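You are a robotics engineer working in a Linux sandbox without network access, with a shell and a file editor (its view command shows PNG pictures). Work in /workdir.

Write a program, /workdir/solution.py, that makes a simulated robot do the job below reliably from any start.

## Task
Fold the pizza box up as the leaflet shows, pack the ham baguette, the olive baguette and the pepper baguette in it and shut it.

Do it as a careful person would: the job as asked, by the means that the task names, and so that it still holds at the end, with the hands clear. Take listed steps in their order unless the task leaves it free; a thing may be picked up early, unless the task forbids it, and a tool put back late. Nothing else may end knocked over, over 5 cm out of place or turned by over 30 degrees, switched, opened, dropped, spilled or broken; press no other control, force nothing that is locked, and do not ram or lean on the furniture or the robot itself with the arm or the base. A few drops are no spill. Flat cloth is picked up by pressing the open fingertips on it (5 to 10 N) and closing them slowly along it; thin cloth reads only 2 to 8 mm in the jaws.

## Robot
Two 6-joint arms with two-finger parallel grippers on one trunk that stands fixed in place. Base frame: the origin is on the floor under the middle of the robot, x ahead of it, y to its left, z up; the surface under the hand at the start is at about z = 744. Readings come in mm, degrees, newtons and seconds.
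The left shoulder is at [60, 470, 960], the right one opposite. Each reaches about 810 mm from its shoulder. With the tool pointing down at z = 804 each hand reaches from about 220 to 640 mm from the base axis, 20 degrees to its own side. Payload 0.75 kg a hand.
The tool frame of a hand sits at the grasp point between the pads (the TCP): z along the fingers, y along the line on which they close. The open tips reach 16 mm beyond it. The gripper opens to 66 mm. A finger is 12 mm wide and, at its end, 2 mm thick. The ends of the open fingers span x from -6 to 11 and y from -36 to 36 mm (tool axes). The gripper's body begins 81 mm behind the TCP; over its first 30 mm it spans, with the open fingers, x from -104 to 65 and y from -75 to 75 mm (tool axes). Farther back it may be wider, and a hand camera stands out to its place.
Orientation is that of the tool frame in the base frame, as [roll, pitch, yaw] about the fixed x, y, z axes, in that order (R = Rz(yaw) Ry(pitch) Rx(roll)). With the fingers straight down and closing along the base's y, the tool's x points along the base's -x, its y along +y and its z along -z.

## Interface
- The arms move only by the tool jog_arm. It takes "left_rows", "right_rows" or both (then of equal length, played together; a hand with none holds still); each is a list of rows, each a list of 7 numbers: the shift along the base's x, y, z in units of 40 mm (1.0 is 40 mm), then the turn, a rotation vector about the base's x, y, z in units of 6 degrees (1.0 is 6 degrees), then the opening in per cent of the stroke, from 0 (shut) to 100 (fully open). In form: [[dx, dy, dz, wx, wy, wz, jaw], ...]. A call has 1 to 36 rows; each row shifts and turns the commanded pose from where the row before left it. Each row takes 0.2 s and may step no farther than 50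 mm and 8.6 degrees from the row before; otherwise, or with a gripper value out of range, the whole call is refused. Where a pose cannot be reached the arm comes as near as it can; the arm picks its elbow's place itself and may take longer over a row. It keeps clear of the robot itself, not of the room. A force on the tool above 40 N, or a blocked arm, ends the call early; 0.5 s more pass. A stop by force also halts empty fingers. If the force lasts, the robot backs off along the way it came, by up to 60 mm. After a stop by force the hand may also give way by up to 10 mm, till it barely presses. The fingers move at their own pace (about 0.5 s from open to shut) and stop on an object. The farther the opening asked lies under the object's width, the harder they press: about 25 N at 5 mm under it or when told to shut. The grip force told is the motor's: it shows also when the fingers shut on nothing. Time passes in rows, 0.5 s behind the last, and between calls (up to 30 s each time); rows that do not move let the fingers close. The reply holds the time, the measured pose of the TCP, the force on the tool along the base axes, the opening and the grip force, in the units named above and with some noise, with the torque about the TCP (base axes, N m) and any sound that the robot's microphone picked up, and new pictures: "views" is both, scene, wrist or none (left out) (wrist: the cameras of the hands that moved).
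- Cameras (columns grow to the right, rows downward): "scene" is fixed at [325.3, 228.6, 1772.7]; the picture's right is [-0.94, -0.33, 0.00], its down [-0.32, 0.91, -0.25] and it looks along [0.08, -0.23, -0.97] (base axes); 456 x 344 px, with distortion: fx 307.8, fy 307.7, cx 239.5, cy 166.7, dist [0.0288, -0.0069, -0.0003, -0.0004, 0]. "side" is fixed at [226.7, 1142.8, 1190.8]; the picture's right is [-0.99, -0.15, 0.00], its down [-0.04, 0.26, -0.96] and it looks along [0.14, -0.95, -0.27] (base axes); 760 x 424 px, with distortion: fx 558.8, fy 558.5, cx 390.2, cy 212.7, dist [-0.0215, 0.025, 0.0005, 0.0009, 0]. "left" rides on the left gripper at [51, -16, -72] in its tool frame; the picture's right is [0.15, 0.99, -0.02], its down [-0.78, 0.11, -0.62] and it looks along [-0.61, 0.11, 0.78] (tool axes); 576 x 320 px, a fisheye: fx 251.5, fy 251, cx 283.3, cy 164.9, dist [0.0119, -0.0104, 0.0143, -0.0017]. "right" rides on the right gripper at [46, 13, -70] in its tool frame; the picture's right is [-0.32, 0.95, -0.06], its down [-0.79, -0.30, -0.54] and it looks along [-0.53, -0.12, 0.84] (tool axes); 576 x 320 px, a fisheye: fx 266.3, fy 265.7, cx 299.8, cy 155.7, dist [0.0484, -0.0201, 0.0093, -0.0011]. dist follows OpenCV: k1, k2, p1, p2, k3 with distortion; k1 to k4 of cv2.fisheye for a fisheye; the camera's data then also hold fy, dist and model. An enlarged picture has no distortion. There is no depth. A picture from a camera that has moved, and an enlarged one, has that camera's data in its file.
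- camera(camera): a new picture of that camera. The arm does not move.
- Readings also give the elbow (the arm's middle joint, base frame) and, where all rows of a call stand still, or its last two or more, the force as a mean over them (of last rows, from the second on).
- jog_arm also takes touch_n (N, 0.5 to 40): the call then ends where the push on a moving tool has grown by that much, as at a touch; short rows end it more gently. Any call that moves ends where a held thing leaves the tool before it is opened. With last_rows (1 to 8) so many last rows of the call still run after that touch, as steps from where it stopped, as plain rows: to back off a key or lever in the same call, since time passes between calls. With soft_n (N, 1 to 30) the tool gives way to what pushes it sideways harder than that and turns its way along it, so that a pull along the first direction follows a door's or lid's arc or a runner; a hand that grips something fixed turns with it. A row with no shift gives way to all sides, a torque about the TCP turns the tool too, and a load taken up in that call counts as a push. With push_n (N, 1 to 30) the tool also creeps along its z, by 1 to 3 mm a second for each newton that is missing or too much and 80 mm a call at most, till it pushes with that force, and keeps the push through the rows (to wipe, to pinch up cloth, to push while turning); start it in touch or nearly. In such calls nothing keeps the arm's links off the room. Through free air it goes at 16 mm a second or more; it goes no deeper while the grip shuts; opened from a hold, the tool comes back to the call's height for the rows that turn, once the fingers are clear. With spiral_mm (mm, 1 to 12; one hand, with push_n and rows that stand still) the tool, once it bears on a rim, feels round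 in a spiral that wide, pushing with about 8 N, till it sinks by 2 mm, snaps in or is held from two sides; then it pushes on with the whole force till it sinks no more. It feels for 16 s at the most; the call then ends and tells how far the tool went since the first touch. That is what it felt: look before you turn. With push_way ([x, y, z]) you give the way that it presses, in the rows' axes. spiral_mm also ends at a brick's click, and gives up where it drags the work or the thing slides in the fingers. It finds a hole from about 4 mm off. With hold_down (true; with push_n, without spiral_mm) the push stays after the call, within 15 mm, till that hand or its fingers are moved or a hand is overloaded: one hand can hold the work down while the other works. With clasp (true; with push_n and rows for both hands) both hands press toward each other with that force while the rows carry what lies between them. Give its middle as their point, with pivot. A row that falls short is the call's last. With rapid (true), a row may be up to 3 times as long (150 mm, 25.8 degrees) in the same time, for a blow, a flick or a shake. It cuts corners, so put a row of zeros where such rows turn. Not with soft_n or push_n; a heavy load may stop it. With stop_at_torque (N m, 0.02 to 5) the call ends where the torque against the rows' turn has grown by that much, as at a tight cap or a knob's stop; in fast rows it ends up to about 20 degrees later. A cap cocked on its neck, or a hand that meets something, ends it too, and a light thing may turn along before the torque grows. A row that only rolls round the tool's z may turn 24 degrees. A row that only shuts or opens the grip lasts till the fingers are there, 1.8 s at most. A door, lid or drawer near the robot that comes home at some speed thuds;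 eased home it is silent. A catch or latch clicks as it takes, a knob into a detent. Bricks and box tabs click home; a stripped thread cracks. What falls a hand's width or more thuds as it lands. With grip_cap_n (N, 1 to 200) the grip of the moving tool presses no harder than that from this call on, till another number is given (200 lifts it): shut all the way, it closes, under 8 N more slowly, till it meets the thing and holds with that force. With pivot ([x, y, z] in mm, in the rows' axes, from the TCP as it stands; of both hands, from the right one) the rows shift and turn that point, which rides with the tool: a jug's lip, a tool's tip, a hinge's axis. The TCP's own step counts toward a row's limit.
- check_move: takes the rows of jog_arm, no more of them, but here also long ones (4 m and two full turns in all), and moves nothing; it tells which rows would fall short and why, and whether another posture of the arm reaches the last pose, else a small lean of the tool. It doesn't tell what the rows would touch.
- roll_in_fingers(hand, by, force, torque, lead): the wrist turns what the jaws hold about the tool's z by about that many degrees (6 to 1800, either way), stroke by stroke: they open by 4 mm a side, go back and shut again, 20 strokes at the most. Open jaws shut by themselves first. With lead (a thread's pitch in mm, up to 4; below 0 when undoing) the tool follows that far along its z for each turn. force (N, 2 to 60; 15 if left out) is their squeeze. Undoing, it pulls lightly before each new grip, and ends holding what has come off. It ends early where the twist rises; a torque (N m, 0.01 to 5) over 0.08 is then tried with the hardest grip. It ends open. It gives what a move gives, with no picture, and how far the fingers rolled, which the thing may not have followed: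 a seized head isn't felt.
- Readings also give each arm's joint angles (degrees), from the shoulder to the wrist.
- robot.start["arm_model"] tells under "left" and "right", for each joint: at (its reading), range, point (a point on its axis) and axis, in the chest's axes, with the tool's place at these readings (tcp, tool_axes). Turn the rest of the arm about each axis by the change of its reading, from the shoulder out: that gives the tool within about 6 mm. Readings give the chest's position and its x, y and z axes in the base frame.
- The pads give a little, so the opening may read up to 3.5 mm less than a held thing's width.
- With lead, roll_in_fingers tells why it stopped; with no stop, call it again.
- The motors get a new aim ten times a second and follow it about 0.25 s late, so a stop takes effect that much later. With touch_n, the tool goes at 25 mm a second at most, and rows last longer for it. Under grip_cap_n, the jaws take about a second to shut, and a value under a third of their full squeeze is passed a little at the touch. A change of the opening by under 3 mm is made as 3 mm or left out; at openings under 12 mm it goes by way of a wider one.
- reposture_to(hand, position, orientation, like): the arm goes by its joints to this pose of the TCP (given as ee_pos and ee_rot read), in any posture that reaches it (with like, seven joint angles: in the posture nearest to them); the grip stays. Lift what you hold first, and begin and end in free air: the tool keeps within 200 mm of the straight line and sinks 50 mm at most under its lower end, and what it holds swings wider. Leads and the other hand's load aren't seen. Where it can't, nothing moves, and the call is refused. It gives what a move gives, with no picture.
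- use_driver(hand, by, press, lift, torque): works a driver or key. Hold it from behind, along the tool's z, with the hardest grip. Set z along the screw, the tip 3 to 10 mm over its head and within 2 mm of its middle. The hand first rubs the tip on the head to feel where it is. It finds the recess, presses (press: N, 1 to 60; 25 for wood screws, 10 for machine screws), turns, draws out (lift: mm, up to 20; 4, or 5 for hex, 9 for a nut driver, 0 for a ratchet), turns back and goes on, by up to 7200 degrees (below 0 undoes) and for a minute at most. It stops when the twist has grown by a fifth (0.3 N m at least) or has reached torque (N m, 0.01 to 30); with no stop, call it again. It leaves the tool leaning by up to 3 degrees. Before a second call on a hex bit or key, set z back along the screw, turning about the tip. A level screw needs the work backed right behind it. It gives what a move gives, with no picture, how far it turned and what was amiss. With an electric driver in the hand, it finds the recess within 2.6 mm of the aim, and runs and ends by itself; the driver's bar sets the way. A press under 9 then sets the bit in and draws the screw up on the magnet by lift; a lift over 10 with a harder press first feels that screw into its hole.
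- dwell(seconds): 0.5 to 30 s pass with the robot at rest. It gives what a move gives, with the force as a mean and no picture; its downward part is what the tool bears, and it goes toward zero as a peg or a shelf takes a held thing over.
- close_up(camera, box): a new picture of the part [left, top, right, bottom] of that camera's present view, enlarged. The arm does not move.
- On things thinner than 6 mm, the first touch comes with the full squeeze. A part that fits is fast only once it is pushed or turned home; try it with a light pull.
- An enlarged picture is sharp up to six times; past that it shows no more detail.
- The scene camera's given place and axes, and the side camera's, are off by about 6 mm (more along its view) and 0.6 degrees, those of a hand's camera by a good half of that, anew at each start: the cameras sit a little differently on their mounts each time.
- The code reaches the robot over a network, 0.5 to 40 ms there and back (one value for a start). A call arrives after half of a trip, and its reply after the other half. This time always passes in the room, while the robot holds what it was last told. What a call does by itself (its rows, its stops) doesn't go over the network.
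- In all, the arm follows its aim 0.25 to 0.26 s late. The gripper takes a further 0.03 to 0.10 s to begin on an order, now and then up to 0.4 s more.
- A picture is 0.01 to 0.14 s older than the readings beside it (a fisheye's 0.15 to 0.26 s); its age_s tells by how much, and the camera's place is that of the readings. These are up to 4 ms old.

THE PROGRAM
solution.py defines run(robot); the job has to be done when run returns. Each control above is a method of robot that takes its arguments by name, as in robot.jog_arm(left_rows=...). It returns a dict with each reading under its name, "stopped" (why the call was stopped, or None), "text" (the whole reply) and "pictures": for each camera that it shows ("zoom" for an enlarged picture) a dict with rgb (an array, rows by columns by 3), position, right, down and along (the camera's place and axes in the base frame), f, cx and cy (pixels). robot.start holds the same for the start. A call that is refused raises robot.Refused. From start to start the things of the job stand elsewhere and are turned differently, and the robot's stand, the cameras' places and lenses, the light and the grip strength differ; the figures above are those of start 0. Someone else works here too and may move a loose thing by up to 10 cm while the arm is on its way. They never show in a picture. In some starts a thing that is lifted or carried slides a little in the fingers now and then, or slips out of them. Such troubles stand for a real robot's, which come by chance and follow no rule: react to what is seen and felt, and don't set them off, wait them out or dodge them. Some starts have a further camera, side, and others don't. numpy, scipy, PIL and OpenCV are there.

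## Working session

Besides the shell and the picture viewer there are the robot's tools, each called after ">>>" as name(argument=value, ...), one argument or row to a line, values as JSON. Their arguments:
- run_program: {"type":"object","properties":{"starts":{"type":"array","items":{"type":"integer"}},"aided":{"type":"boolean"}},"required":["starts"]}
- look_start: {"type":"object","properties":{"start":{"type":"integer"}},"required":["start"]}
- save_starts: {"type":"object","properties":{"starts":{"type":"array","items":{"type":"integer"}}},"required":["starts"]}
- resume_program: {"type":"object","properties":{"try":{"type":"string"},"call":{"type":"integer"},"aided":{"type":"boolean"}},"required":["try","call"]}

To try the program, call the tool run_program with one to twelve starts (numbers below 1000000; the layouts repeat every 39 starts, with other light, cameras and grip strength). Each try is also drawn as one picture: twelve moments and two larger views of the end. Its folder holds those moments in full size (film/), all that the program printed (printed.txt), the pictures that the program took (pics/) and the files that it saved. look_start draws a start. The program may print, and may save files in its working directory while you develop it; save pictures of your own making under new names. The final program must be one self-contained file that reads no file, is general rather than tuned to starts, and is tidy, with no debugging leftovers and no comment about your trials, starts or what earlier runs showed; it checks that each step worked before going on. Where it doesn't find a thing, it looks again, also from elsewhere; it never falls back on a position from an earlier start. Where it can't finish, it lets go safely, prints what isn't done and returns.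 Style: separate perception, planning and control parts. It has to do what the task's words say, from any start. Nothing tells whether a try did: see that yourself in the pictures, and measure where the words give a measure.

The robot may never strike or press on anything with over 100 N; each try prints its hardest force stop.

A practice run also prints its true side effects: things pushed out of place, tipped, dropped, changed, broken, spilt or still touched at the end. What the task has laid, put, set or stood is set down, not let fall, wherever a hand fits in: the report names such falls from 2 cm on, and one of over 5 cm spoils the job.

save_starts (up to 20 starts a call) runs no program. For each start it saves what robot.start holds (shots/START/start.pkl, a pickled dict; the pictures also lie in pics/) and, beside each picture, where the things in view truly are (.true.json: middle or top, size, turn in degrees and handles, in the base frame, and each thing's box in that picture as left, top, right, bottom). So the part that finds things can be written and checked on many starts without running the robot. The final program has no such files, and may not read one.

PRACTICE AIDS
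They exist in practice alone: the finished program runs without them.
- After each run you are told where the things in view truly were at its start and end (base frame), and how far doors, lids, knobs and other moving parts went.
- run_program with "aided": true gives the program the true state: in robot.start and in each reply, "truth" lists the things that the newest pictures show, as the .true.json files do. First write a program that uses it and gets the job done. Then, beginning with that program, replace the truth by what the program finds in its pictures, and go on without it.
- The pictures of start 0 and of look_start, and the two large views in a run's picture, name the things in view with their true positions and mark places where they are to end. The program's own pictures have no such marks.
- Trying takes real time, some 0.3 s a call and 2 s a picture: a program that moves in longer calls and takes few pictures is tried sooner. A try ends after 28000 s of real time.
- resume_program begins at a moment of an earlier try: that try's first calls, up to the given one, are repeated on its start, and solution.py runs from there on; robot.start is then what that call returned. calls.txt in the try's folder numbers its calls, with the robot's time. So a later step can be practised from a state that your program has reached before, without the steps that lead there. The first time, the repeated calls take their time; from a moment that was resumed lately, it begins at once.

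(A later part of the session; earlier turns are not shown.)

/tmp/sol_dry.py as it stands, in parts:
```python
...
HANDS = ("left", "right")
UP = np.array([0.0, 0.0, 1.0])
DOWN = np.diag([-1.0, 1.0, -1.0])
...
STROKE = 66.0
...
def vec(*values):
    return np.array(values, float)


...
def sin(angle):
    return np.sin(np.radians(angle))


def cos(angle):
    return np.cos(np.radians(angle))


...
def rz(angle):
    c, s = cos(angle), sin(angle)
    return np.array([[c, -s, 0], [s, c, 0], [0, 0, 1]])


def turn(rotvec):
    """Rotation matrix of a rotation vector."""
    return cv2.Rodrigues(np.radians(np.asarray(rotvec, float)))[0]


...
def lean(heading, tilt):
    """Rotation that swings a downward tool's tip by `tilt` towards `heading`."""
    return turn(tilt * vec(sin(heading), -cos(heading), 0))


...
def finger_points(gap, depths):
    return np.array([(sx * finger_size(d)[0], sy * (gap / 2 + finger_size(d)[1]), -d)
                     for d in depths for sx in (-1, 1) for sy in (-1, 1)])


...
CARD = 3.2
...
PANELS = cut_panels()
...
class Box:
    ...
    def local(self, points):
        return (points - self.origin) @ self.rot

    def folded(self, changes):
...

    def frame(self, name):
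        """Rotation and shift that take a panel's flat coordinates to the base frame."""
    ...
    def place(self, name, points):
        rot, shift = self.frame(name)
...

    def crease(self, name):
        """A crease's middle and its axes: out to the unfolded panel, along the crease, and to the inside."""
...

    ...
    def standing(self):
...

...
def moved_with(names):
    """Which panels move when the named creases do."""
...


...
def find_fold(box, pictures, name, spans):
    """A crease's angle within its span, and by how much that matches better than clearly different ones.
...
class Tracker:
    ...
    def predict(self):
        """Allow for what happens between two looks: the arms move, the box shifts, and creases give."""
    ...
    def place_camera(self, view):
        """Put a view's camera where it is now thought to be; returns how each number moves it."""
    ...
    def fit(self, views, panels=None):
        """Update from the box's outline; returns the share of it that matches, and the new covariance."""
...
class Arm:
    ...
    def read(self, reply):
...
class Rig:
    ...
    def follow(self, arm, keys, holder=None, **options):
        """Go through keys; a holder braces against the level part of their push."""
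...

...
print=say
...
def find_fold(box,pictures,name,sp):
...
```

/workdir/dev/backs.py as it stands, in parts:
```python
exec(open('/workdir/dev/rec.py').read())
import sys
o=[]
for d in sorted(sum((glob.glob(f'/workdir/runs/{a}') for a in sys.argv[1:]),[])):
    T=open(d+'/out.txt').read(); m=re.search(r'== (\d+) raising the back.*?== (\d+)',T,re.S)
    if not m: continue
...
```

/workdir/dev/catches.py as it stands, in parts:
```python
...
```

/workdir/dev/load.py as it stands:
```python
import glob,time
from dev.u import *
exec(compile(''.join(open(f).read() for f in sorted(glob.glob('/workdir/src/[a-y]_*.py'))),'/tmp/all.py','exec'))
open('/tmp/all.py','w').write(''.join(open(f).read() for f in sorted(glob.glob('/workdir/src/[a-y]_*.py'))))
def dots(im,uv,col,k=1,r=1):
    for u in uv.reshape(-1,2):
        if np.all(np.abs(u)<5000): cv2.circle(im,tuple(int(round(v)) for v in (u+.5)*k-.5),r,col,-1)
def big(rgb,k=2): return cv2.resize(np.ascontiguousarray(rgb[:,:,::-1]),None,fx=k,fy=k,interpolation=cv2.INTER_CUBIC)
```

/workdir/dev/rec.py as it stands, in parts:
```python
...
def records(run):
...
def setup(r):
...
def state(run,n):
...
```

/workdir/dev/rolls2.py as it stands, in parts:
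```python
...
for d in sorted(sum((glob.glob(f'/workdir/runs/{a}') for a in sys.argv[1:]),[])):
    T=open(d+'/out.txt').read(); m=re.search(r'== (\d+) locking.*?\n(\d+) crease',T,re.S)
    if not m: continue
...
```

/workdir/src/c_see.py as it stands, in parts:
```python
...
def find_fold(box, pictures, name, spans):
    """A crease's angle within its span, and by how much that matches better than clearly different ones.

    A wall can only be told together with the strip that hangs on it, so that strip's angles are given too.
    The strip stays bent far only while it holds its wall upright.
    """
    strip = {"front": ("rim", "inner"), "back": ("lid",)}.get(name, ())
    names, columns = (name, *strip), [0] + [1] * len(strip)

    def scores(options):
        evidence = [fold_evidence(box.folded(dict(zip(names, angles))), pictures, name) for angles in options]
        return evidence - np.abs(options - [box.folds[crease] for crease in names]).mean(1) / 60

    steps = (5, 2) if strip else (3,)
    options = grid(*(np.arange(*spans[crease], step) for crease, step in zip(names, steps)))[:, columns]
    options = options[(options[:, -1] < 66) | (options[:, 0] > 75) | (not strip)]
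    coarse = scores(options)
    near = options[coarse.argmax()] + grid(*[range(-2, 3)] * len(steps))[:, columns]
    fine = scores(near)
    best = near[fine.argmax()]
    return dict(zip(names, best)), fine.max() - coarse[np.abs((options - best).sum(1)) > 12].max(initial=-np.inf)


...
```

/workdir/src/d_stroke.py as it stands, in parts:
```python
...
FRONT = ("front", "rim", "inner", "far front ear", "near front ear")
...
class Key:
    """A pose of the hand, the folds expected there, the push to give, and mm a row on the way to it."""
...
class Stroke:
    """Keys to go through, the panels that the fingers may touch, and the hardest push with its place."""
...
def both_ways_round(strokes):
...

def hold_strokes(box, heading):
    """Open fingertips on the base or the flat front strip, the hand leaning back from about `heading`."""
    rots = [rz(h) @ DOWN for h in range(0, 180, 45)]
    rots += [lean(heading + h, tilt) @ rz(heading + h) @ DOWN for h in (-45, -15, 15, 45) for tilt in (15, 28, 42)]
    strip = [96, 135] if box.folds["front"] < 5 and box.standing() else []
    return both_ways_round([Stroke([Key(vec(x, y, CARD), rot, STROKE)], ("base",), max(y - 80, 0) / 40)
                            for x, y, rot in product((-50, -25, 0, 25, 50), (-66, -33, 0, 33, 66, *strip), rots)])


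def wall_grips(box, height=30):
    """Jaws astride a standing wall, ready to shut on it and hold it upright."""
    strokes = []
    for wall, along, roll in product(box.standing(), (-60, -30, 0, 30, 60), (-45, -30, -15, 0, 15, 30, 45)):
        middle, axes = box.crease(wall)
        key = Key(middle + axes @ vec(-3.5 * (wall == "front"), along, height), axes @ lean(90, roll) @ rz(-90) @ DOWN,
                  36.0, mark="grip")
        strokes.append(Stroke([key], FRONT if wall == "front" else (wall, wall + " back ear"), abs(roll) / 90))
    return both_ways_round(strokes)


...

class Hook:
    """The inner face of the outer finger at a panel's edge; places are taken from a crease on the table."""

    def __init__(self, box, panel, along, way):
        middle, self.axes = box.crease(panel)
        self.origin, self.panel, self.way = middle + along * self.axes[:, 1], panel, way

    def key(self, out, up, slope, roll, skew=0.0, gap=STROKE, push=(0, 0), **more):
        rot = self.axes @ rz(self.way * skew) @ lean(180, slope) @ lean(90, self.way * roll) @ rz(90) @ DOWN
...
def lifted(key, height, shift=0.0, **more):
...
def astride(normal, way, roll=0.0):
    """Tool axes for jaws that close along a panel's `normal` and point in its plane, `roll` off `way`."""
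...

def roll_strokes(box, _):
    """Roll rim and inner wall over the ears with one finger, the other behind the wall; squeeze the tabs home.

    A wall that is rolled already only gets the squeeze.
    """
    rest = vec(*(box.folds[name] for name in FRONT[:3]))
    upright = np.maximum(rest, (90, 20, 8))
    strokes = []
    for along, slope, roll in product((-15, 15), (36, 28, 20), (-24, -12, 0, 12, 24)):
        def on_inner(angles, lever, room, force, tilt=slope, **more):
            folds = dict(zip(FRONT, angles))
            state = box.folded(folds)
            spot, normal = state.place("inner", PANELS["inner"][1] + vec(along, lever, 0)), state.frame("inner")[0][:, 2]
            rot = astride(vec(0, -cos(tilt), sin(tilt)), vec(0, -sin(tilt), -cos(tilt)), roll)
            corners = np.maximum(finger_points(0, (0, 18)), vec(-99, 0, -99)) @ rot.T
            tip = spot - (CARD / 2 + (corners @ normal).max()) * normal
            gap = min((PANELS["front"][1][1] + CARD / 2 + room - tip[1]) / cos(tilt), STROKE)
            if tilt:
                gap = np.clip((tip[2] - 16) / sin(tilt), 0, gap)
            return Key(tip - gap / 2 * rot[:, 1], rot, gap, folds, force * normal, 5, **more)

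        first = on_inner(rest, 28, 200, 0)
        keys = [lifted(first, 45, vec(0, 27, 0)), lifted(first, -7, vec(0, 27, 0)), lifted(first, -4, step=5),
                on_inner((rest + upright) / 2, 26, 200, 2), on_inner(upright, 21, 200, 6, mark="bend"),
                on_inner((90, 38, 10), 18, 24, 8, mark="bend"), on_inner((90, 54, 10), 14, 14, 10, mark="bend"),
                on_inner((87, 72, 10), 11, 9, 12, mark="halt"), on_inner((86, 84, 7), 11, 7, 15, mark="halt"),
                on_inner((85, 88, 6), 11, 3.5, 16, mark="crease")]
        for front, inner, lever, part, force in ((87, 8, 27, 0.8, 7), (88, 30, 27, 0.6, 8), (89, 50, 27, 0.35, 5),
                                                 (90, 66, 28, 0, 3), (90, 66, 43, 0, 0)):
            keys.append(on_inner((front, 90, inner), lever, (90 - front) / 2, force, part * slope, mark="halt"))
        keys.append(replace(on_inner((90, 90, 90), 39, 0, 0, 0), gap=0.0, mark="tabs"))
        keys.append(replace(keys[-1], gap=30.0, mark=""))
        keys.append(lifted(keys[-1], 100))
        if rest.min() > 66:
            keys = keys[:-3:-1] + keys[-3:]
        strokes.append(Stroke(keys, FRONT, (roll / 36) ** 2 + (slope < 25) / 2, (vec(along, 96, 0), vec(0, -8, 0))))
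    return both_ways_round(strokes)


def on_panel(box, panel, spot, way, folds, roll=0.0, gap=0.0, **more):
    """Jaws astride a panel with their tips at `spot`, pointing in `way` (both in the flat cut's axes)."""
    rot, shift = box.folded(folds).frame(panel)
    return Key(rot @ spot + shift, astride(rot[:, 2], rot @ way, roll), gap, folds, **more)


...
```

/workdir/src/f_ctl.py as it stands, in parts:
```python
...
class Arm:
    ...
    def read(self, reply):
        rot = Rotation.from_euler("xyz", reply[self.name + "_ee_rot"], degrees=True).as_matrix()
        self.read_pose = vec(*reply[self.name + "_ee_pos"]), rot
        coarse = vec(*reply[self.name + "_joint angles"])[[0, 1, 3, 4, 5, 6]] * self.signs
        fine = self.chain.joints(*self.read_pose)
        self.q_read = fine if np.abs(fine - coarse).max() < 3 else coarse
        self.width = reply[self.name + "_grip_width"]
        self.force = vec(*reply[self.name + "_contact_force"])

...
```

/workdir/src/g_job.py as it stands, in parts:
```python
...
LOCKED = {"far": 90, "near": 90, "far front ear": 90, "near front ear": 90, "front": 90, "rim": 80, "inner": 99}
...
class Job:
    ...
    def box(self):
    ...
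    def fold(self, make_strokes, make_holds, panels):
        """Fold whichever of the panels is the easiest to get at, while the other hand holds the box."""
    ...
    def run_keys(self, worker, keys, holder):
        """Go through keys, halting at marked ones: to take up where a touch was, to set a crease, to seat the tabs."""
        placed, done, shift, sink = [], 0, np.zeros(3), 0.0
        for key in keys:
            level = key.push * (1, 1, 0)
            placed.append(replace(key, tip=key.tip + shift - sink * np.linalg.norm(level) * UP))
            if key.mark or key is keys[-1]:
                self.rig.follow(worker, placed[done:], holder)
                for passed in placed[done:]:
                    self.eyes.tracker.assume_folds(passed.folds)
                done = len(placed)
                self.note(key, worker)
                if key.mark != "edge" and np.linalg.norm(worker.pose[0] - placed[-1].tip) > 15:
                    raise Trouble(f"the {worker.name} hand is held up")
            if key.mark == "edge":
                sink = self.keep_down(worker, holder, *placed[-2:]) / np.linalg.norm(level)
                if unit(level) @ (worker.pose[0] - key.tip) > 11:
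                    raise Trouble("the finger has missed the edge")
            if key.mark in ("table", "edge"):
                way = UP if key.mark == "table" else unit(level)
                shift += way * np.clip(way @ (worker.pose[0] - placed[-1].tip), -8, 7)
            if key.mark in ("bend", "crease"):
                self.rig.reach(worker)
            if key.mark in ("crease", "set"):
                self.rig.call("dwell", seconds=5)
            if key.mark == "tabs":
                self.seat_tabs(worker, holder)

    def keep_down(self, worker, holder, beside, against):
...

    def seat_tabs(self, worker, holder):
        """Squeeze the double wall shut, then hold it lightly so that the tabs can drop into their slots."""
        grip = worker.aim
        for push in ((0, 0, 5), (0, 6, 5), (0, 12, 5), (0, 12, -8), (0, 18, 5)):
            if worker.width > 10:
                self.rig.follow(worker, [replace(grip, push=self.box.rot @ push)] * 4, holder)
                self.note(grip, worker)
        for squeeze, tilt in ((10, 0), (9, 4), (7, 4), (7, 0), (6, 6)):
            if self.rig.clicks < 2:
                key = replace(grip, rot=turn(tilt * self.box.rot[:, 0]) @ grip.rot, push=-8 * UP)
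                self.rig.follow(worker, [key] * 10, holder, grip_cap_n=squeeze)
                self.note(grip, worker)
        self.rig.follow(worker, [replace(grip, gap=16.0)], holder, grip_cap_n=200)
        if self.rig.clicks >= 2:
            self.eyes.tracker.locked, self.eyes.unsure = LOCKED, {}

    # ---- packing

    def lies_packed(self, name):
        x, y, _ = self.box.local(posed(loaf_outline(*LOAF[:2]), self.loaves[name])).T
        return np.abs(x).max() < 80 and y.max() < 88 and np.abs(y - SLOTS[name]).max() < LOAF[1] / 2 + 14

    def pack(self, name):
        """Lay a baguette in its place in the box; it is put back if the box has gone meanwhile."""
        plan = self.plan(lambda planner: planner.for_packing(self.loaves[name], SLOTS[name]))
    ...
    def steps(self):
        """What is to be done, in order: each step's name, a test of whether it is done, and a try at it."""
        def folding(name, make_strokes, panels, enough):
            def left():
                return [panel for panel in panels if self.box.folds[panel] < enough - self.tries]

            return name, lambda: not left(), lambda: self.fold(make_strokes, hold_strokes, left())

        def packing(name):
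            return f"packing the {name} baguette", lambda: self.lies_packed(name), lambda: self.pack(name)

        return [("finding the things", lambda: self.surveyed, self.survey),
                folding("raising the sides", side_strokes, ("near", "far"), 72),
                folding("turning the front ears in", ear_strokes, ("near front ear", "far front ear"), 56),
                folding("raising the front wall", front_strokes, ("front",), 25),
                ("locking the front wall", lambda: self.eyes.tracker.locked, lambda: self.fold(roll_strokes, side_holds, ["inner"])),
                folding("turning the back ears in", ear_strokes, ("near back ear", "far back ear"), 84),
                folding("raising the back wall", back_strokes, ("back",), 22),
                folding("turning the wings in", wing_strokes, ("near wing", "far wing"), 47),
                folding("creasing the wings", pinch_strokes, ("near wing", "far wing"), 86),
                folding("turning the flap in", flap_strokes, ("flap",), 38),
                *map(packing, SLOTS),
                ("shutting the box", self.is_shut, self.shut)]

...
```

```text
truly, at the start (base frame, mm): pizza box middle [436.0, -135.0, 741.0], turned -158.0 degrees; ham baguette middle [485.0, 280.0, 753.0], turned 3.0 degrees; pizza box inside top [437.0, -137.0, 742.0], turned -158.0 degrees; olive baguette middle [454.0, 361.0, 753.0], turned -13.0 degrees; pepper baguette middle [486.0, 210.0, 753.0], turned -1.0 degrees; pizza box right front ear middle [283.0, -64.0, 741.0], turned to -0.0 degrees (shut 90.0, open 0.0); pizza box front wall middle [391.0, -23.0, 741.0], turned to -0.0 degrees (shut 90.0, open 0.0); pizza box wall top middle [381.0, 2.0, 741.0], turned to -0.0 degrees (shut 90.0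, open 0.0); pizza box right side middle [328.0, -178.0, 741.0], turned to 0.0 degrees (shut 90.0, open 0.0); pizza box inner wall middle [371.0, 27.0, 741.0], turned to 0.0 degrees (shut 90.0, open 0.0); pizza box left front ear middle [498.0, 21.0, 741.0], turned to -0.0 degrees (shut 90.0, open 0.0); baking tray middle [472.0, 296.0, 745.0], turned 5.0 degrees; pizza box left side middle [543.0, -93.0, 741.0], turned to 0.0 degrees (shut 90.0, open 0.0); pizza box right back ear middle [373.0, -290.0, 741.0], turned to 0.0 degrees (shut 90.0, open 0.0); pizza box back wall middle [481.0, -248.0, 741.0], turned to -0.0 degrees (shut 90.0, open 0.0); pizza box left back ear middle [588.0, -204.0, 741.0], turned to 0.0 degrees (shut 90.0, open 0.0)
truly, at the end (base frame, mm): pizza box middle [379.0, -7.0, 741.0], turned 177.0 degrees; ham baguette middle [382.0, 46.0, 752.0], turned -4.0 degrees; pizza box inside top [379.0, -9.0, 742.0], turned 177.0 degrees; olive baguette middle [378.0, -9.0, 752.0], turned -9.0 degrees; pepper baguette middle [376.0, -74.0, 752.0], turned -4.0 degrees; baking tray middle [478.0, 297.0, 745.0], turned 4.0 degrees; pizza box wall top middle [384.0, 86.0, 790.0], turned to 80.0 degrees (shut 90.0, open 0.0); pizza box back wall middle [375.0, -105.0, 765.0], turned to 88.0 degrees (shut 90.0, open 0.0); pizza box left back ear middle [440.0, -103.0, 765.0], turned to 92.3 degrees (shut 90.0, open 0.0); pizza box front wall middle [384.0, 89.0, 765.0], turned to 89.5 degrees (shut 90.0, open 0.0); pizza box left front ear middle [447.0, 83.0, 765.0], turned to 89.6 degrees (shut 90.0, open 0.0); pizza box right back ear middle [310.0, -97.0, 765.0], turned to 89.4 degrees (shut 90.0, open 0.0); pizza box inner wall middle [384.0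, 82.0, 767.0], turned to 99.1 degrees (shut 90.0, open 0.0); pizza box lid flap middle [384.0, 78.0, 770.0], turned to 87.9 degrees (shut 90.0, open 0.0); pizza box right front ear middle [322.0, 89.0, 765.0], turned to 89.6 degrees (shut 90.0, open 0.0)
truly, parts that move: pizza box right front ear turns from 90 (shut) to 0 (open) degrees: -0 at the start, -42.6 to 138.4 on the way, 89.6 at the end; pizza box front wall turns from 90 (shut) to 0 (open) degrees: -0 at the start, -0 to 91.3 on the way, 89.5 at the end; pizza box wall top turns from 90 (shut) to 0 (open) degrees: -0 at the start, -0 to 98.6 on the way, 80 at the end; pizza box right side turns from 90 (shut) to 0 (open) degrees: 0 at the start, 0 to 150.2 on the way, 89.2 at the end; pizza box inner wall turns from 90 (shut) to 0 (open) degrees: 0 at the start, 0 to 109.2 on the way, 99.1 at the end; pizza box left front ear turns from 90 (shut) to 0 (open) degrees: -0 at the start, -32 to 144.5 on the way, 89.6 at the end; pizza box left side turns from 90 (shut) to 0 (open) degrees: 0 at the start, 0 to 147.6 on the way, 89.1 at the end; pizza box right back ear turns from 90 (shut) to 0 (open) degrees: 0 at the start, -42.5 to 145.9 on the way, 89.4 at the end

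start 26: the program ran to its end; ended at 1500 s after 859 calls; force stops 0; side effects: none; picture: runs/061_start26/film.png
truly, at the start (base frame, mm): pizza box middle [317.0, -203.0, 747.0], turned 169.0 degrees; ham baguette middle [319.0, 189.0, 759.0], turned 2.0 degrees; pizza box inside top [316.0, -204.0, 748.0], turned 169.0 degrees; olive baguette middle [353.0, 249.0, 759.0], turned -175.0 degrees; pepper baguette middle [305.0, 92.0, 759.0], turned 7.0 degrees; pizza box front wall middle [340.0, -84.0, 747.0], turned to -0.0 degrees (shut 90.0, open 0.0); pizza box wall top middle [346.0, -58.0, 747.0], turned to -0.0 degrees (shut 90.0, open 0.0); pizza box inner wall middle [351.0, -31.0, 747.0], turned to 0.0 degrees (shut 90.0, open 0.0); pizza box left front ear middle [454.0, -106.0, 747.0], turned to -0.0 degrees (shut 90.0, open 0.0); pizza box right front ear middle [228.0, -60.0, 747.0], turned to -0.0 degrees (shut 90.0, open 0.0); pizza box left side middle [430.0, -226.0, 747.0], turned to 0.0 degrees (shut 90.0, open 0.0); pizza box right side middle [203.0, -180.0, 747.0], turned to 0.0 degrees (shut 90.0, open 0.0); baking tray middle [322.0, 174.0, 751.0], turned 165.0 degrees; leaflet middle [627.0, -153.0, 878.0], turned -92.0 degrees; pizza box back wall middle [293.0, -321.0, 747.0], turned to -0.0 degrees (shut 90.0, open 0.0); pizza box left back ear middle [406.0, -343.0, 747.0], turned to 0.0 degrees (shut 90.0, open 0.0)
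truly, at the end (base frame, mm): pizza box middle [422.0, -31.0, 747.0], turned 176.0 degrees; ham baguette middle [418.0, 25.0, 758.0], turned -4.0 degrees; pizza box inside top [422.0, -33.0, 748.0], turned 176.0 degrees; olive baguette middle [418.0, -34.0, 758.0], turned 176.0 degrees; pepper baguette middle [414.0, -94.0, 758.0], turned -3.0 degrees; baking tray middle [333.0, 196.0, 751.0], turned 175.0 degrees; pizza box back wall middle [416.0, -127.0, 771.0], turned to 89.9 degrees (shut 90.0, open 0.0); leaflet middle [627.0, -153.0, 878.0], turned -92.0 degrees; pizza box left back ear middle [480.0, -128.0, 771.0], turned to 89.6 degrees (shut 90.0, open 0.0); pizza box right back ear middle [351.0, -120.0, 771.0], turned to 89.6 degrees (shut 90.0, open 0.0); pizza box wall top middle [427.0, 62.0, 796.0], turned to 80.3 degrees (shut 90.0, open 0.0); pizza box front wall middle [428.0, 66.0, 771.0], turned to 89.5 degrees (shut 90.0, open 0.0); pizza box right front ear middle [365.0, 66.0, 771.0], turned to 89.6 degrees (shut 90.0, open 0.0); pizza box lid middle [421.0, -36.0, 793.0], turned to 91.5 degrees (shut 90.0, open 0.0); pizza box inner wall middle [427.0, 59.0, 773.0], turned to 98.7 degrees (shut 90.0, open 0.0); pizza box lid flap middle [427.0, 55.0, 771.0], turned to 88.8 degrees (shut 90.0, open 0.0)
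truly, parts that move: pizza box front wall turns from 90 (shut) to 0 (open) degrees: -0 at the start, -0 to 91.2 on the way, 89.5 at the end; pizza box wall top turns from 90 (shut) to 0 (open) degrees: -0 at the start, -0 to 98.7 on the way, 80.3 at the end; pizza box inner wall turns from 90 (shut) to 0 (open) degrees: 0 at the start, 0 to 109.2 on the way, 98.7 at the end; pizza box left front ear turns from 90 (shut) to 0 (open) degrees: -0 at the start, -73.4 to 127.2 on the way, 89.6 at the end; pizza box right front ear turns from 90 (shut) to 0 (open) degrees: -0 at the start, -39.8 to 129 on the way, 89.6 at the end; pizza box left side turns from 90 (shut) to 0 (open) degrees: 0 at the start, 0 to 159.3 on the way, 89.7 at the end; pizza box right side turns from 90 (shut) to 0 (open) degrees: 0 at the start, 0 to 149.5 on the way, 89.3 at the end; pizza box back wall turns from 90 (shut) to 0 (open) degrees: -0 at the start, -0.4 to 90.5 on the way, 89.9 at the end

start 27: the program ran to its end; ended at 1053 s after 604 calls; force stops 0; side effects: none; picture: runs/061_start27/film.png
truly, at the start (base frame, mm): pizza box middle [438.0, -118.0, 739.0], turned 178.0 degrees; ham baguette middle [314.0, 161.0, 751.0], turned -74.0 degrees; pizza box inside top [438.0, -120.0, 741.0], turned 178.0 degrees; olive baguette middle [459.0, 195.0, 751.0], turned -88.0 degrees; pepper baguette middle [380.0, 178.0, 751.0], turned 88.0 degrees; pizza box right side middle [322.0, -113.0, 739.0], turned to 0.0 degrees (shut 90.0, open 0.0); pizza box right front ear middle [327.0, 9.0, 739.0], turned to -0.0 degrees (shut 90.0, open 0.0); pizza box right back ear middle [317.0, -233.0, 739.0], turned to 0.0 degrees (shut 90.0, open 0.0); baking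 tray middle [380.0, 178.0, 743.0], turned 108.0 degrees; pizza box front wall middle [443.0, 3.0, 739.0], turned to -0.0 degrees (shut 90.0, open 0.0); pizza box wall top middle [444.0, 30.0, 739.0], turned to -0.0 degrees (shut 90.0, open 0.0); pizza box back wall middle [433.0, -239.0, 739.0], turned to -0.0 degrees (shut 90.0, open 0.0); pizza box inner wall middle [445.0, 57.0, 739.0], turned to 0.0 degrees (shut 90.0, open 0.0); pizza box left side middle [553.0, -123.0, 739.0], turned to 0.0 degrees (shut 90.0, open 0.0); pizza box left front ear middle [558.0, 0.0, 739.0], turned to -0.0 degrees (shut 90.0, open 0.0); pizza box left back ear middle [548.0, -243.0, 739.0], turned to 0.0 degrees (shut 90.0, open 0.0)
truly, at the end (base frame, mm): pizza box middle [392.0, -60.0, 739.0], turned -178.0 degrees; ham baguette middle [393.0, -4.0, 750.0], turned 2.0 degrees; pizza box inside top [392.0, -61.0, 741.0], turned -178.0 degrees; olive baguette middle [392.0, -60.0, 750.0], turned -177.0 degrees; pepper baguette middle [393.0, -127.0, 750.0], turned 3.0 degrees; pizza box back wall middle [395.0, -156.0, 764.0], turned to 89.3 degrees (shut 90.0, open 0.0); pizza box left back ear middle [460.0, -151.0, 764.0], turned to 89.5 degrees (shut 90.0, open 0.0); baking tray middle [380.0, 178.0, 743.0], turned 108.0 degrees; pizza box right back ear middle [331.0, -155.0, 764.0], turned to 89.5 degrees (shut 90.0, open 0.0); pizza box lid middle [392.0, -65.0, 785.0], turned to 92.2 degrees (shut 90.0, open 0.0); leaflet middle [698.0, -147.0, 871.0], turned -83.0 degrees; pizza box left lid wing middle [478.0, -59.0, 766.0], turned to 92.1 degrees (shut 90.0, open 0.0); pizza box right lid wing middle [307.0, -66.0, 766.0], turned to 96.5 degrees (shut 90.0,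 open 0.0); pizza box left side middle [483.0, -56.0, 764.0], turned to 89.3 degrees (shut 90.0, open 0.0); pizza box wall top middle [388.0, 34.0, 788.0], turned to 80.1 degrees (shut 90.0, open 0.0); pizza box right side middle [300.0, -63.0, 764.0], turned to 89.4 degrees (shut 90.0, open 0.0)
truly, parts that move: pizza box right side turns from 90 (shut) to 0 (open) degrees: 0 at the start, 0 to 146.7 on the way, 89.4 at the end; pizza box right front ear turns from 90 (shut) to 0 (open) degrees: -0 at the start, -27.9 to 130.7 on the way, 89.6 at the end; pizza box right back ear turns from 90 (shut) to 0 (open) degrees: 0 at the start, -27.9 to 150.1 on the way, 89.5 at the end; pizza box front wall turns from 90 (shut) to 0 (open) degrees: -0 at the start, -0 to 91 on the way, 89.5 at the end; pizza box wall top turns from 90 (shut) to 0 (open) degrees: -0 at the start, -0 to 98.4 on the way, 80.1 at the end; pizza box back wall turns from 90 (shut) to 0 (open) degrees: -0 at the start, -0.6 to 90.5 on the way, 89.3 at the end; pizza box inner wall turns from 90 (shut) to 0 (open) degrees: 0 at the start, 0 to 109.2 on the way, 99 at the end; pizza box left side turns from 90 (shut) to 0 (open) degrees: 0 at the start, 0 to 144 on the way, 89.3 at the end
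```

```bash
cd /workdir && ./sum '061*' | cut -c1-330
```

```text
061_start10
  [194 locking front wall] !the left hand is held up; NOT DONE (it does not come right).
061_start15
  [309 raising back wall] near wing -10/0(9); DONE
061_start17
  [227 turning back ears] !the arms would be in each other's way; !the hands find no room; NOT DONE (it does not come right).
061_start18
  [259 turning back ears] !the arms would be in each other's way;
  [514 packing ham] !stopped in row 7 (left hand): the held thing; DONE
061_start19 DONE
061_start21
  [229 turning back ears] !a pose is out of reach; #272l the forc; !stopped in row 31 (left hand): the force on ; DONE
061_start22
  [417 creasing wings] near wing 72/90(4);
  [562 turning flap] near wing 76/93(4); DONE
061_start23
  [382 creasing wings] near wing 74/93(6); DONE
061_start24
  [385 creasing wings] flap -16/0(4);
  [487 turning flap] near wing 83/93(6); DONE
061_start26
  [278 turning back ears] !a pose is out of reach;
  [531 creasing wings] near wing 82/114(10); DONE
061_start27
  [391 creasing wings] near wing 81/92(5); back 26/36(70); DONE
061_start7
  [418 creasing wings] near wing 72/121(21); near wing 81/93(5); DONE
```

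```bash
cd /workdir && f() { ./part $1 $2 $3 300 | grep -E "plan (near|front)|#|crease|fold|==|Troub|tabs" | sed 's/out of reach, approached as far as the arm can//; s/Trouble in [a-z ]*:/!/' | cut -c1-${4:-140}; }; f 061_start10 194 300 | head -24; echo; f 061_start17 250 330 | head -16; echo;  f 061_start21 255 300 | head -14; echo; f 061_start26 278 400 | grep -B1 -A1 "#"
```

```text
 fold front: 28 (17) true 28 rim 12/21 inner 12/1
 fold far front ear: 80 (4) true 82
 fold near front ear: 86 (3) true 82
== 194 locking the front wall
 plan front P=1 0.1s 11.7 [ 315. -159.] 9 left sc0.5 [-15. 233.] hold [ 91.5 -60. ] [0. 0.]
 plan front P=213 0.7s 7 [ 399. -135.] -36 left sc0.9 [-15. 233.] hold [ 91.5 -60. ] [0. 0.]
 plan front P=2336 4.4s 6 [ 391. -143.] -42 left sc0.4 [-15. 223.] hold [ 91.5 -60. ] [0. 0.]
 plan front P=1 0.1s 3.7 [ 388. -143.] -41 left sc0.9 [-15. 229.] hold [ 91.5 -60. ] [0. 0.]
222 crease t378 box=388,-144,-41 Rs=92 Ls=90 Rfe=102 Lfe=90 fw=89 wt=93 iw=9 | 0 -4 -2 w21 g6 p16
! the left hand is held up
 fold front: 52 (5) true 52 rim 61/56 inner 61/2
 fold far front ear: 80 (0) true 88
 fold near front ear: 65 (1) true 84
 plan front P=1 0.1s 5.2 [ 375. -154.] -39 left sc0.4 [-15. 152.] hold [ 91.5 -60. ] [-0. -0.3]
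 plan front P=250 1.1s 4.3 [ 315. -130.] 6 left sc0.5 [ 15. 153.] hold [ 91.5 -60. ] [0. 0.5]
 plan front P=1 0.2s 2 [ 316. -130.] 6 left sc0.5 [ 15. 154.] hold [ 91.5 -60. ] [0. 0.3]
272 crease t450 box=317,-128,5 Rfe=90 fw=77 iw=12 | -2 4 -3 w26 g20 p16
 # 277 ['stopped in row 2 (left hand): the held thing left the tool']
280 tabs t463 box=317,-130,6 fw=89 wt=95 iw=64 | 2 -5 9 w19 g31 p0
 # 291 ['stopped in row 2 (left hand): the held thing left the tool']
 fold front: 51 (13) true 52 rim 55/58 inner 55/51
 fold far front ear: 93 (0) true 88
 fold near front ear: 83 (1) true 84
 plan front P=1 0.2s 2.4 [ 319. -130.] 6 left sc0.5 [ 15. 156.] hold [ 91.5 -60. ] [0. 0.5]

 fold far back ear: 87 (10) true 88
 plan near back ear P=1 0.0s None
 plan near back ear P=119 1.4s 9.8 [425. -32.] -24 right sc0 [-112. -119.] hold [25. 0.] [ 0.1 -0.7]
 plan near back ear P=1656 4.5s 7.1 [413. -40.] -18 right sc0 [-112. -119.] hold [25. 0.] [ 0.1 -0.7]
 plan near back ear P=1 0.3s None
 plan near back ear P=98 1.0s 9.5 [424. -40.] -27 right sc0 [-111. -120.] hold [0. 0.] [ 0.1 -0.7]
 plan near back ear P=1889 5.4s 8.5 [420. -64.] -21 right sc0 [-111. -120.] hold [0. 0.] [ 0.1 -0.7]
 plan near back ear P=1 0.3s None
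 plan near back ear P=121 1.3s None
 plan near back ear P=1417 4.5s None
 plan near back ear P=1641 5.0s 12.2 [438. -31.] -45 left sc0.1 [-111. -120.] hold [50. 0.] [0. 0.]
 plan near back ear P=1 0.6s 8.4 [438. -30.] -44 left sc0.1 [-111. -120.] hold [50. 0.] [0. 0.]
 # 305 ['left hand would fall short: row 12, 13, 14, 15 (row 12: the arm would meet the other arm; short by 5 mm and 0 degrees; another post
! the arms would be in each other's way
 plan near back ear P=1 0.6s None
 plan near back ear P=64 0.9s None

 plan near back ear P=1 0.4s 5.6 [378. -57.] -11 right sc0 [-104. -124.] hold [25. 33.] [-0. -0.3]
 # 272 ['stopped in row 31 (left hand): the force on the tool passed its limit at 40 N']
! stopped in row 31 (left hand): the force on the tool passed its limit at 40 N
 fold far back ear: 37 (3) true 36
 fold far back ear: 37 (17) true 36
 plan near back ear P=1 0.4s 6.8 [375. -54.] -11 right sc0 [-103. -124.] hold [25. 0.] [-0. -0.7]
 plan near back ear P=401 2.1s 6.2 [387. -54.] -11 right sc0 [-103. -124.] hold [25. 0.] [-0. -0.7]

 plan near back ear P=1 0.7s 11.1 [398. -93.] -43 left sc0.1 [-103. -124.] hold [50. 0.] [0. 0.]
 # 356 ['left hand : row 4 (row 4: the arm would meet the other arm; short by 5 mm and 0 degrees)']
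! a pose is out of reach
 # 358 ['left hand would fall short: row 1 (row 1: the arm would meet the other arm; short by 48 mm and 0 degrees; another posture of the ar
 # 362 ['left hand : row 3 (row 3: the arm would meet the other arm; short by 14 mm and 0 degrees)']
 fold near back ear: 5 (2) true 70
```

```bash
cd /workdir; t() { ./py dev/tr.py 061_start10 $1 $2 front rim inner near_front_ear far_front_ear near far | sed 's/ | r at.*//' | cut -c1-100; }; t 217 229; t 268 291 | grep -v " d0\| c0"
```

```text
n call front rim inner near_front_ear far_front_ear near far
217 j33 88 34 6 94 90 75 90 | l at -16 115 61 e 0 -4 0 w64/66 g0 p 0 -5 -3
218 j4 91 43 7 100 90 76 90 | l at -17 103 57 e -1 0 -2 w43/43 g0 p 0 -5 -6
219 j2 91 56 9 104 90 79 90 | l at -16 96 54 e 0 -1 1 w34/34 g0 p 0 -4 -9
220 j1 91 71 9 106 90 84 90 | l at -16 91 49 e 0 -4 1 w27/26 g1 p 0 -2 -12
221 j1 90 90 9 104 90 91 90 | l at -16 90 44 e -1 -4 -2 w25/24 g2 p 0 -1 -15
222 j1 89 93 9 102 90 92 90 | l at -16 89 44 e 0 -4 -2 w21/20 g6 p 0 0 -16
223 d0 89 94 9 101 90 92 90 
224 j2 90 95 8 99 90 92 90 | l at -16 91 41 e 0 9 -1 w36/36 g0 p 0 1 -7
225 j2 90 95 12 98 90 92 90 | l at -14 89 40 e 2 6 9 w34/34 g1 p 0 4 -7
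226 j2 90 95 15 97 90 92 90 | l at -13 86 41 e 3 1 16 w29/28 g1 p 0 4 -3
227 j4 90 97 8 91 90 91 90 | l at -13 87 41 e 0 0 0 w39/39 g0 p 0 0 0
229 j3 52 56 2 84 88 86 90 | l at -14 104 90 e 0 0 2 w39/39 g0 p 0 0 0 
n call front rim inner near_front_ear far_front_ear near far
268 j6 77 71 4 88 89 86 90 | l at 11 102 53 e -1 2 -3 w44/44 g0 p 0 -5 -6
269 j2 73 88 6 88 89 86 90 | l at 11 96 47 e -2 2 -3 w35/35 g0 p 0 -4 -9
270 j1 76 97 7 90 89 90 90 | l at 11 95 41 e -2 2 -5 w27/27 g2 p 0 -2 -12
271 j1 76 96 7 90 89 90 90 | l at 11 94 41 e -2 2 -2 w27/24 g8 p 0 -1 -15
272 j1 77 94 12 90 90 90 90 | l at 11 94 41 e -2 4 -3 w26/20 g20 p 0 0 -16
274 j2 91 93 8 95 102 91 92 | l at 11 86 37 e -1 4 -2 w35/36 g0 p 0 1 -7
275 j2 91 92 11 92 101 90 92 | l at 12 83 36 e -1 0 6 w32/33 g0 p 0 4 -7
276 j2 91 88 24 93 100 90 92 | l at 12 83 35 e -1 -2 11 w30/27 g8 p 0 4 -3
277 j2 91 99 37 93 93 90 91 | l at 13 87 32 e 0 -1 12 w21/21 g5 p 0 3 -1
278 j1 91 98 37 92 93 90 91 | l at 12 87 31 e 1 -1 12 w21/21 g7 p 0 3 -1
279 j3 91 98 50 92 92 90 91 | l at 17 85 15 e 3 -2 9 w27/27 g7 p 0 0 0
280 j2 89 95 64 90 90 90 91 | l at 16 88 15 e 2 -5 9 w19/0 g31 p 0 0 0
281 j4 89 94 67 90 90 90 90 | l at 16 89 15 e 2 -5 10 w19/0 g30 p 0 0 5
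282 j4 89 92 69 90 90 90 90 | l at 15 89 15 e 3 -4 9 w19/0 g29 p 0 6 5
283 j4 89 91 70 90 90 90 90 | l at 16 89 15 e 3 -4 10 w18/0 g28 p 0 12 5
284 j4 89 90 72 90 90 90 90 | l at 16 90 16 e 2 -3 10 w18/0 g28 p 0 12 -8
285 j4 89 88 74 90 90 90 90 | l at 14 90 16 e 3 -2 10 w18/0 g26 p -1 18 5
286 j10 89 88 75 90 90 90 90 | l at 15 90 15 e 4 -2 10 w18/0 g10 p 0 0 -8
287 j10 89 88 75 90 90 90 90 | l at 15 90 15 e 3 -2 9 w19/0 g12 p 0 0 -8
288 j10 89 88 76 90 90 90 90 | l at 15 89 12 e 3 -2 6 w20/0 g6 p 0 0 -8
289 j10 89 88 76 90 90 90 90 | l at 15 89 11 e 2 -1 5 w20/0 g5 p 0 0 -8
290 j11 89 87 76 90 90 89 90 | l at 15 89 10 e 1 0 4 w21/0 g8 p 0 0 -8
291 j2 89 75 95 90 90 88 90 | l at 16 91 10 e 2 0 4 w15/16 g6 p 0 0 0
```

```bash
cd /workdir && t() { ./py dev/tr.py $3 $1 $2 front rim inner near_front_ear far_front_ear near far | sed 's/ | r at.*//; s/ p .*//' | cut -c1-100; }; ./part 061_start10 300 540 300 | grep -E "plan|crease|Troub|tabs" | cut -c1-110 | head -12; n=$(./show 061_start19 | grep -m1 " tabs " | cut -d' ' -f1); t $((n-8)) $((n+3)) 061_start19; python3 dev/catches.py '061_start10' | head -3;  python3 dev/catches.py '061_start19' | head -3
```

```text
 plan front P=1 0.2s 2.4 [ 319. -130.] 6 left sc0.5 [ 15. 156.] hold [ 91.5 -60. ] [0. 0.5]
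321 crease t522 box=320,-128,5 Rs=88 Lfe=102 Lbe=-31 fw=84 wt=83 iw=23 | -2 -6 8 w19 g0 p16
Trouble in locking the front wall: the left hand is held up
 plan front P=1 0.3s 2.6 [ 321. -132.] 6 left sc0.5 [ 15. 157.] hold [ 91.5 -60. ] [0. 0.5]
362 crease t576 box=321,-129,5 Rfe=93 Lfe=90 Lbe=-28 fw=89 wt=73 iw=36 | -3 -5 7 w19 g0 p16
Trouble in locking the front wall: the left hand is held up
 plan front P=1 0.2s 2.3 [ 322. -136.] 6 left sc0.6 [ 15. 157.] hold [ 91.5 -60. ] [0. 0.5]
394 crease t622 box=325,-134,5 Rs=85 Rfe=95 Lfe=93 Lbe=-31 fw=91 wt=56 iw=48 | -3 -4 6 w20 g0 p16
Trouble in locking the front wall: the left hand is held up
 plan front P=1 0.2s 2.9 [ 326. -150.] 6 left sc0.6 [ 15. 157.] hold [ 91.5 -60. ] [0. 0.]
426 crease t667 box=322,-149,6 Lfe=96 | 0 -3 4 w20 g0 p16
Trouble in locking the front wall: the left hand is held up
n call front rim inner near_front_ear far_front_ear near far
219 j1 87 93 9 89 93 90 90 | l at -16 94 37 e 0 0 -4 w29/28 g2
220 j1 86 95 10 89 89 90 90 | l at -17 93 38 e 0 0 -4 w24/23 g4
221 d0 86 95 10 89 89 90 90 
222 j3 90 96 7 91 90 90 90 | l at -16 86 32 e 1 3 -4 w40/39 g1
223 j2 90 98 18 90 90 90 90 | l at -15 84 28 e 1 1 0 w37/35 g1
224 j2 90 98 32 90 90 90 90 | l at -15 84 27 e 1 -1 4 w28/28 g2
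225 j3 90 98 49 90 90 90 90 | l at -15 87 25 e 1 -1 4 w22/22 g4
226 j3 90 97 52 90 90 90 90 | l at -16 83 12 e 3 -3 5 w29/28 g3
227 j2 89 89 73 90 90 90 90 | l at -15 88 12 e 1 -6 6 w19/0 g29
228 j4 89 85 79 90 90 90 90 | l at -15 89 12 e 1 -5 6 w18/0 g25
229 j4 89 84 81 90 90 90 90 | l at -15 89 12 e 1 -5 6 w18/0 g24
230 j4 90 71 109 90 90 90 90 | l at -15 94 13 e 2 -1 7 w8/0 g33
061_start10 R18 -0,0.2/-0,1.1 far | L18 -0,0.2/1,-0.2 near | L13 -2,0.2/-0,1.9 fron
061_start19 L18 -2,0.1/-1,-1.0 far | R18 1,-0.3/-1,1.5 near | L13 -3,-0.0/-0,-1.4 fron | R11 -1,0.7/1,-0.7 lid
```

```bash
cd /workdir && cat > dev/tabs.py <<'E'
exec(open('/workdir/dev/rec.py').read())
import sys
for d in sorted(sum((glob.glob(f'/workdir/runs/{a}') for a in sys.argv[1:]),[])):
    T=open(d+'/out.txt').read(); ns=[int(n) for n in re.findall(r'\n(\d+) tabs',T)]
    if not ns: continue
    ns=[n for n in ns if n<ns[0]+22]; box,_,L=state(d.split('/')[-1],ns[0]-1); o=[]; F=L[int(re.search(r'== (\d+) locking',T)[1])]['TF']
    h=max(HANDS,key=lambda h:box.local(L[ns[0]-1]['st'][h]['pose'][0])[1])
    for n in ns[:7]:
        l=L[n-1]; w=l[h+'_grip_width']; o.append('%d/%d'%(round(l['TF']['inner']),round(box.local(l['st'][h]['pose'][0])[2])) if w>10 else '.')
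    print(d.split('/')[-1][1:].replace('start',''),'sides %d %d ears %d %d'%tuple(F[k] for k in('near','far','near front ear','far front ear')),'max %d'%max(max(l['TF']['near front ear'],l['TF']['far front ear']) for l in L[ns[0]-12:ns[0]]),' '.join(o))
E
./py dev/tabs.py '058*' '061*'
```

```text
58_11 sides 81 78 ears 77 80 max 98 101/15
58_14 sides 79 81 ears 82 82 max 113 .
58_15 sides 78 82 ears 77 81 max 99 91/14
58_16 sides 79 80 ears 78 81 max 92 92/11
58_3 sides 80 83 ears 80 82 max 98 .
58_44 sides 76 82 ears 86 75 max 90 101/13
58_45 sides 83 78 ears 80 76 max 97 76/17
58_7 sides 81 83 ears 79 80 max 97 84/12
58_73 sides 81 82 ears 77 84 max 109 83/13
58_82 sides 79 84 ears 78 80 max 98 77/12
58_9 sides 79 74 ears 78 76 max 106 93/14
61_10 sides 75 84 ears 81 82 max 101 64/20
61_15 sides 79 87 ears 80 82 max 110 90/14
61_17 sides 81 83 ears 78 79 max 97 95/15
61_18 sides 79 81 ears 77 81 max 90 72/14
61_19 sides 82 82 ears 81 84 max 103 73/17
61_21 sides 79 82 ears 76 80 max 95 91/12
61_22 sides 79 81 ears 78 80 max 98 69/14
61_23 sides 78 82 ears 80 85 max 93 73/16
61_24 sides 80 78 ears 80 84 max 107 79/12
61_26 sides 78 82 ears 73 75 max 105 74/18
61_27 sides 78 82 ears 75 81 max 99 95/14
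61_7 sides 81 81 ears 82 81 max 93 71/17
```

```bash
cd /workdir && cat > /tmp/e.py <<'E'
from dev.ed import *
cut('d_stroke','def roll_strokes','def on_panel','''def roll_strokes(box, _):
    """Roll rim and inner wall over the ears with one finger, the other behind the wall; squeeze the tabs home.

    Where both are creased already, the finger behind just shoves the wall upright.
    """
    rest = vec(*(box.folds[name] for name in FRONT[:3]))
    upright = np.maximum(rest, (90, 20, 8))
    strokes = []
    for along, slope, roll in product((-15, 15), (36, 28, 20), (-24, -12, 0, 12, 24)):
        def axes(tilt):
            return astride(vec(0, -cos(tilt), sin(tilt)), vec(0, -sin(tilt), -cos(tilt)), roll)

        def on_inner(angles, lever, room, force, tilt=slope, **more):
            folds, rot = dict(zip(FRONT, angles)), axes(tilt)
            state = box.folded(folds)
            spot, normal = state.place("inner", PANELS["inner"][1] + vec(along, lever, 0)), state.frame("inner")[0][:, 2]
            corners = np.maximum(finger_points(0, (0, 18)), vec(-99, 0, -99)) @ rot.T
            tip = spot - (CARD / 2 + (corners @ normal).max()) * normal
            gap = min((PANELS["front"][1][1] + CARD / 2 + room - tip[1]) / cos(tilt), STROKE)
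            if tilt:
                gap = np.clip((tip[2] - 16) / sin(tilt), 0, gap)
            return Key(tip - gap / 2 * rot[:, 1], rot, gap, folds, force * normal, 5, **more)

        def behind(front, room, force):
            tip = box.folded({"front": front}).crease("rim")[0] + vec(along, CARD / 2 + room, -13)
            return Key(tip + STROKE / 2 * axes(slope)[:, 1], axes(slope), STROKE, {"front": front}, vec(0, -force, 0), 5)

        first = on_inner(rest, 28, 200, 0)
        keys = [lifted(first, 45, vec(0, 27, 0)), lifted(first, -7, vec(0, 27, 0)), lifted(first, -4, step=5),
                on_inner((rest + upright) / 2, 26, 200, 2), on_inner(upright, 21, 200, 6, mark="bend"),
                on_inner((90, 38, 10), 18, 24, 8, mark="bend"), on_inner((90, 54, 10), 14, 14, 10, mark="bend"),
                on_inner((87, 72, 10), 11, 9, 12, mark="halt"), on_inner((86, 84, 7), 11, 7, 15, mark="halt"),
                on_inner((85, 88, 6), 11, 3.5, 16, mark="crease")]
        if rest[1:].sum() > 80:
            keys = [lifted(behind(rest[0], 10, 0), 60), behind(rest[0], 10, 0), behind(90, 0, 7)]
        for front, inner, lever, part, force in ((87, 8, 27, 0.8, 7), (88, 30, 27, 0.6, 8), (89, 50, 27, 0.35, 5),
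                                                 (90, 66, 28, 0, 3)):
            keys.append(on_inner((front, 90, inner), lever, (90 - front) / 2, force, part * slope, mark="halt"))
        shut = replace(on_inner((90, 90, 90), 39, 0, 0, 0), gap=0.0, push=-3 * UP, mark="tabs")
        keys += [replace(on_inner((90, 90, 66), 43, 0, 0, 0), push=-3 * UP, mark="halt"), shut,
                 lifted(shut, 0, gap=30.0, step=5), lifted(shut, 100, gap=30.0)]
        strokes.append(Stroke(keys, FRONT, (roll / 36) ** 2 + (slope < 25) / 2, (vec(along, 96, 0), vec(0, -8, 0))))
    return both_ways_round(strokes)


''')
cut('d_stroke','def hold_strokes','def wall_grips','''def presses(panel, xs, ys, heading):
    """Open fingertips on a flat panel, the hand leaning back from about `heading`."""
    rots = [rz(h) @ DOWN for h in range(0, 180, 45)]
    rots += [lean(heading + h, tilt) @ rz(heading + h) @ DOWN for h in (-45, -15, 15, 45) for tilt in (15, 28, 42)]
    return both_ways_round([Stroke([Key(vec(x, y, CARD), rot, STROKE, mark="table")], (panel,), max(y - 80, 0) / 40)
                            for x, y, rot in product(xs, ys, rots)])


def hold_strokes(box, heading):
    """A press on the base, or on the front strip while that lies flat."""
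    strip = [96, 135] if box.folds["front"] < 5 and box.standing() else []
    return presses("base", (-50, -25, 0, 25, 50), (-66, -33, 0, 33, 66, *strip), heading)


''')
sub('d_stroke','''class Hook:''','''def light_holds(box, heading):
    """Any hold on the box while its lid lies flat."""
    return hold_strokes(box, heading) + presses("lid", (-45, 0, 45), (-190, -235, -280), heading) + wall_grips(box, 22)


class Hook:''')
sub('g_job','''def folding(name, make_strokes, panels, enough):''','''def folding(name, make_strokes, panels, enough, make_holds=hold_strokes):''',
'self.fold(make_strokes, hold_strokes, left())','self.fold(make_strokes, make_holds, left())','"far back ear"), 84)','"far back ear"), 84, light_holds)',
'''            if key.mark == "tabs":
                self.seat_tabs(worker, holder)
''','''            if key.mark == "tabs":
                self.seat_tabs(worker, holder)
''')
cut('g_job','    def seat_tabs','    # ---- packing','''    def seat_tabs(self, worker, holder):
        """Squeeze the double wall shut, then hold it lightly so that the tabs can drop into their slots."""
        grip = worker.aim
        for _ in range(3):
            for push in ((0, 0, 5), (0, 6, 5), (0, 12, 5), (0, 12, -8), (0, 18, 5)):
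                if worker.width > 10:
                    self.rig.follow(worker, [replace(grip, push=self.box.rot @ push)] * 4, holder)
                    self.note(replace(grip, mark="tabs"), worker)
            for squeeze, tilt in ((10, 0), (9, 4), (7, 4), (7, 0), (6, 6)):
                if self.rig.clicks < 2:
                    key = replace(grip, rot=turn(tilt * self.box.rot[:, 0]) @ grip.rot, push=-8 * UP)
                    self.rig.follow(worker, [key] * 10, holder, grip_cap_n=squeeze)
                    self.note(replace(grip, mark="tabs"), worker)
            self.rig.follow(worker, [lifted(grip, 0, gap=16.0)], holder, grip_cap_n=200)
            if self.rig.clicks >= 2:
                self.eyes.tracker.locked, self.eyes.unsure = LOCKED, {}
                return

''')
sub('c_see','''    options = options[(options[:, -1] < 66) | (options[:, 0] > 75) | (not strip)]
''','''    if name == "front":
        options = np.r_[options, options * (1, 1, 0)]
    options = options[(options[:, 1:] < 66).all(1) | (options[:, 0] > 75)]
''')
E
./py /tmp/e.py; cat > dev/ff.py <<'E'
exec(open('/workdir/dev/rec.py').read())
import sys
for run in sys.argv[1:]:
    for r in records(run):
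        if 'front' in r['unsure'] and len(r['views'])>1:
            T,V=setup(r); T.predict(); T.fit(V,~moved_with(r['unsure'])); [T.place_camera(v) for v in V]; t=time.time()
            a,m=find_fold(T.box,[v.picture for v in V],'front',r['unsure']); print(run,r['n'],[round(v) for v in a.values()],[round(r['TF'][k]) for k in a],f'({m:.0f}) {time.time()-t:.0f}s')
E
./py dev/ff.py 061_start10 061_start17 061_start26 | uniq -w 16 | head -16;  ./part 061_start21 229 274 300 | grep -E "plan|#|crease" | cut -c1-150 | tail -8
```

```text
061_start10 194 [28, 12, 12] [28, 21, 1] (17) 5s
061_start10 239 [54, 50, -2] [52, 56, 2] (14) 9s
061_start10 300 [51, 55, 55] [52, 58, 51] (12) 5s
061_start10 339 [50, 54, 54] [52, 58, 37] (8) 5s
061_start10 381 [50, 54, 54] [52, 58, 36] (4) 5s
061_start10 413 [51, 55, 55] [52, 56, 47] (5) 5s
061_start10 445 [54, 28, 0] [52, 58, 48] (9) 5s
061_start10 491 [51, 56, 56] [52, 58, 42] (7) 5s
061_start10 534 [50, 54, 54] [52, 58, 36] (7) 5s
061_start17 194 [30, 10, 10] [29, 21, 1] (15) 5s
061_start26 228 [33, 14, 0] [36, 10, 1] (22) 5s
 plan far back ear P=1 0.4s None
 plan near back ear P=413 1.9s 8.6 [318. 62.] 17 right sc0 [-103. -124.] hold [50. 0.] [0. 0.]
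 plan far back ear P=413 1.7s 7.6 [378. -58.] -10 right sc0.1 [ 114. -118.] hold [0. 0.] [ 0.5 -0.1]
 plan near back ear P=2217 6.6s 8.7 [318. 70.] 17 right sc0 [-103. -124.] hold [50. 0.] [0. 0.]
 plan far back ear P=2217 6.0s 7.8 [362. -34.] -4 right sc0.1 [ 114. -118.] hold [0. 0.] [ 0.5 -0.1]
 plan near back ear P=1 0.4s 5.6 [378. -57.] -11 right sc0 [-104. -124.] hold [25. 33.] [-0. -0.3]
 plan far back ear P=1 0.4s 4.8 [378. -57.] -11 right sc0 [ 114. -118.] hold [-25. 33.] [-0. -0.3]
 # 272 ['stopped in row 31 (left hand): the force on the tool passed its limit at 40 N']
```

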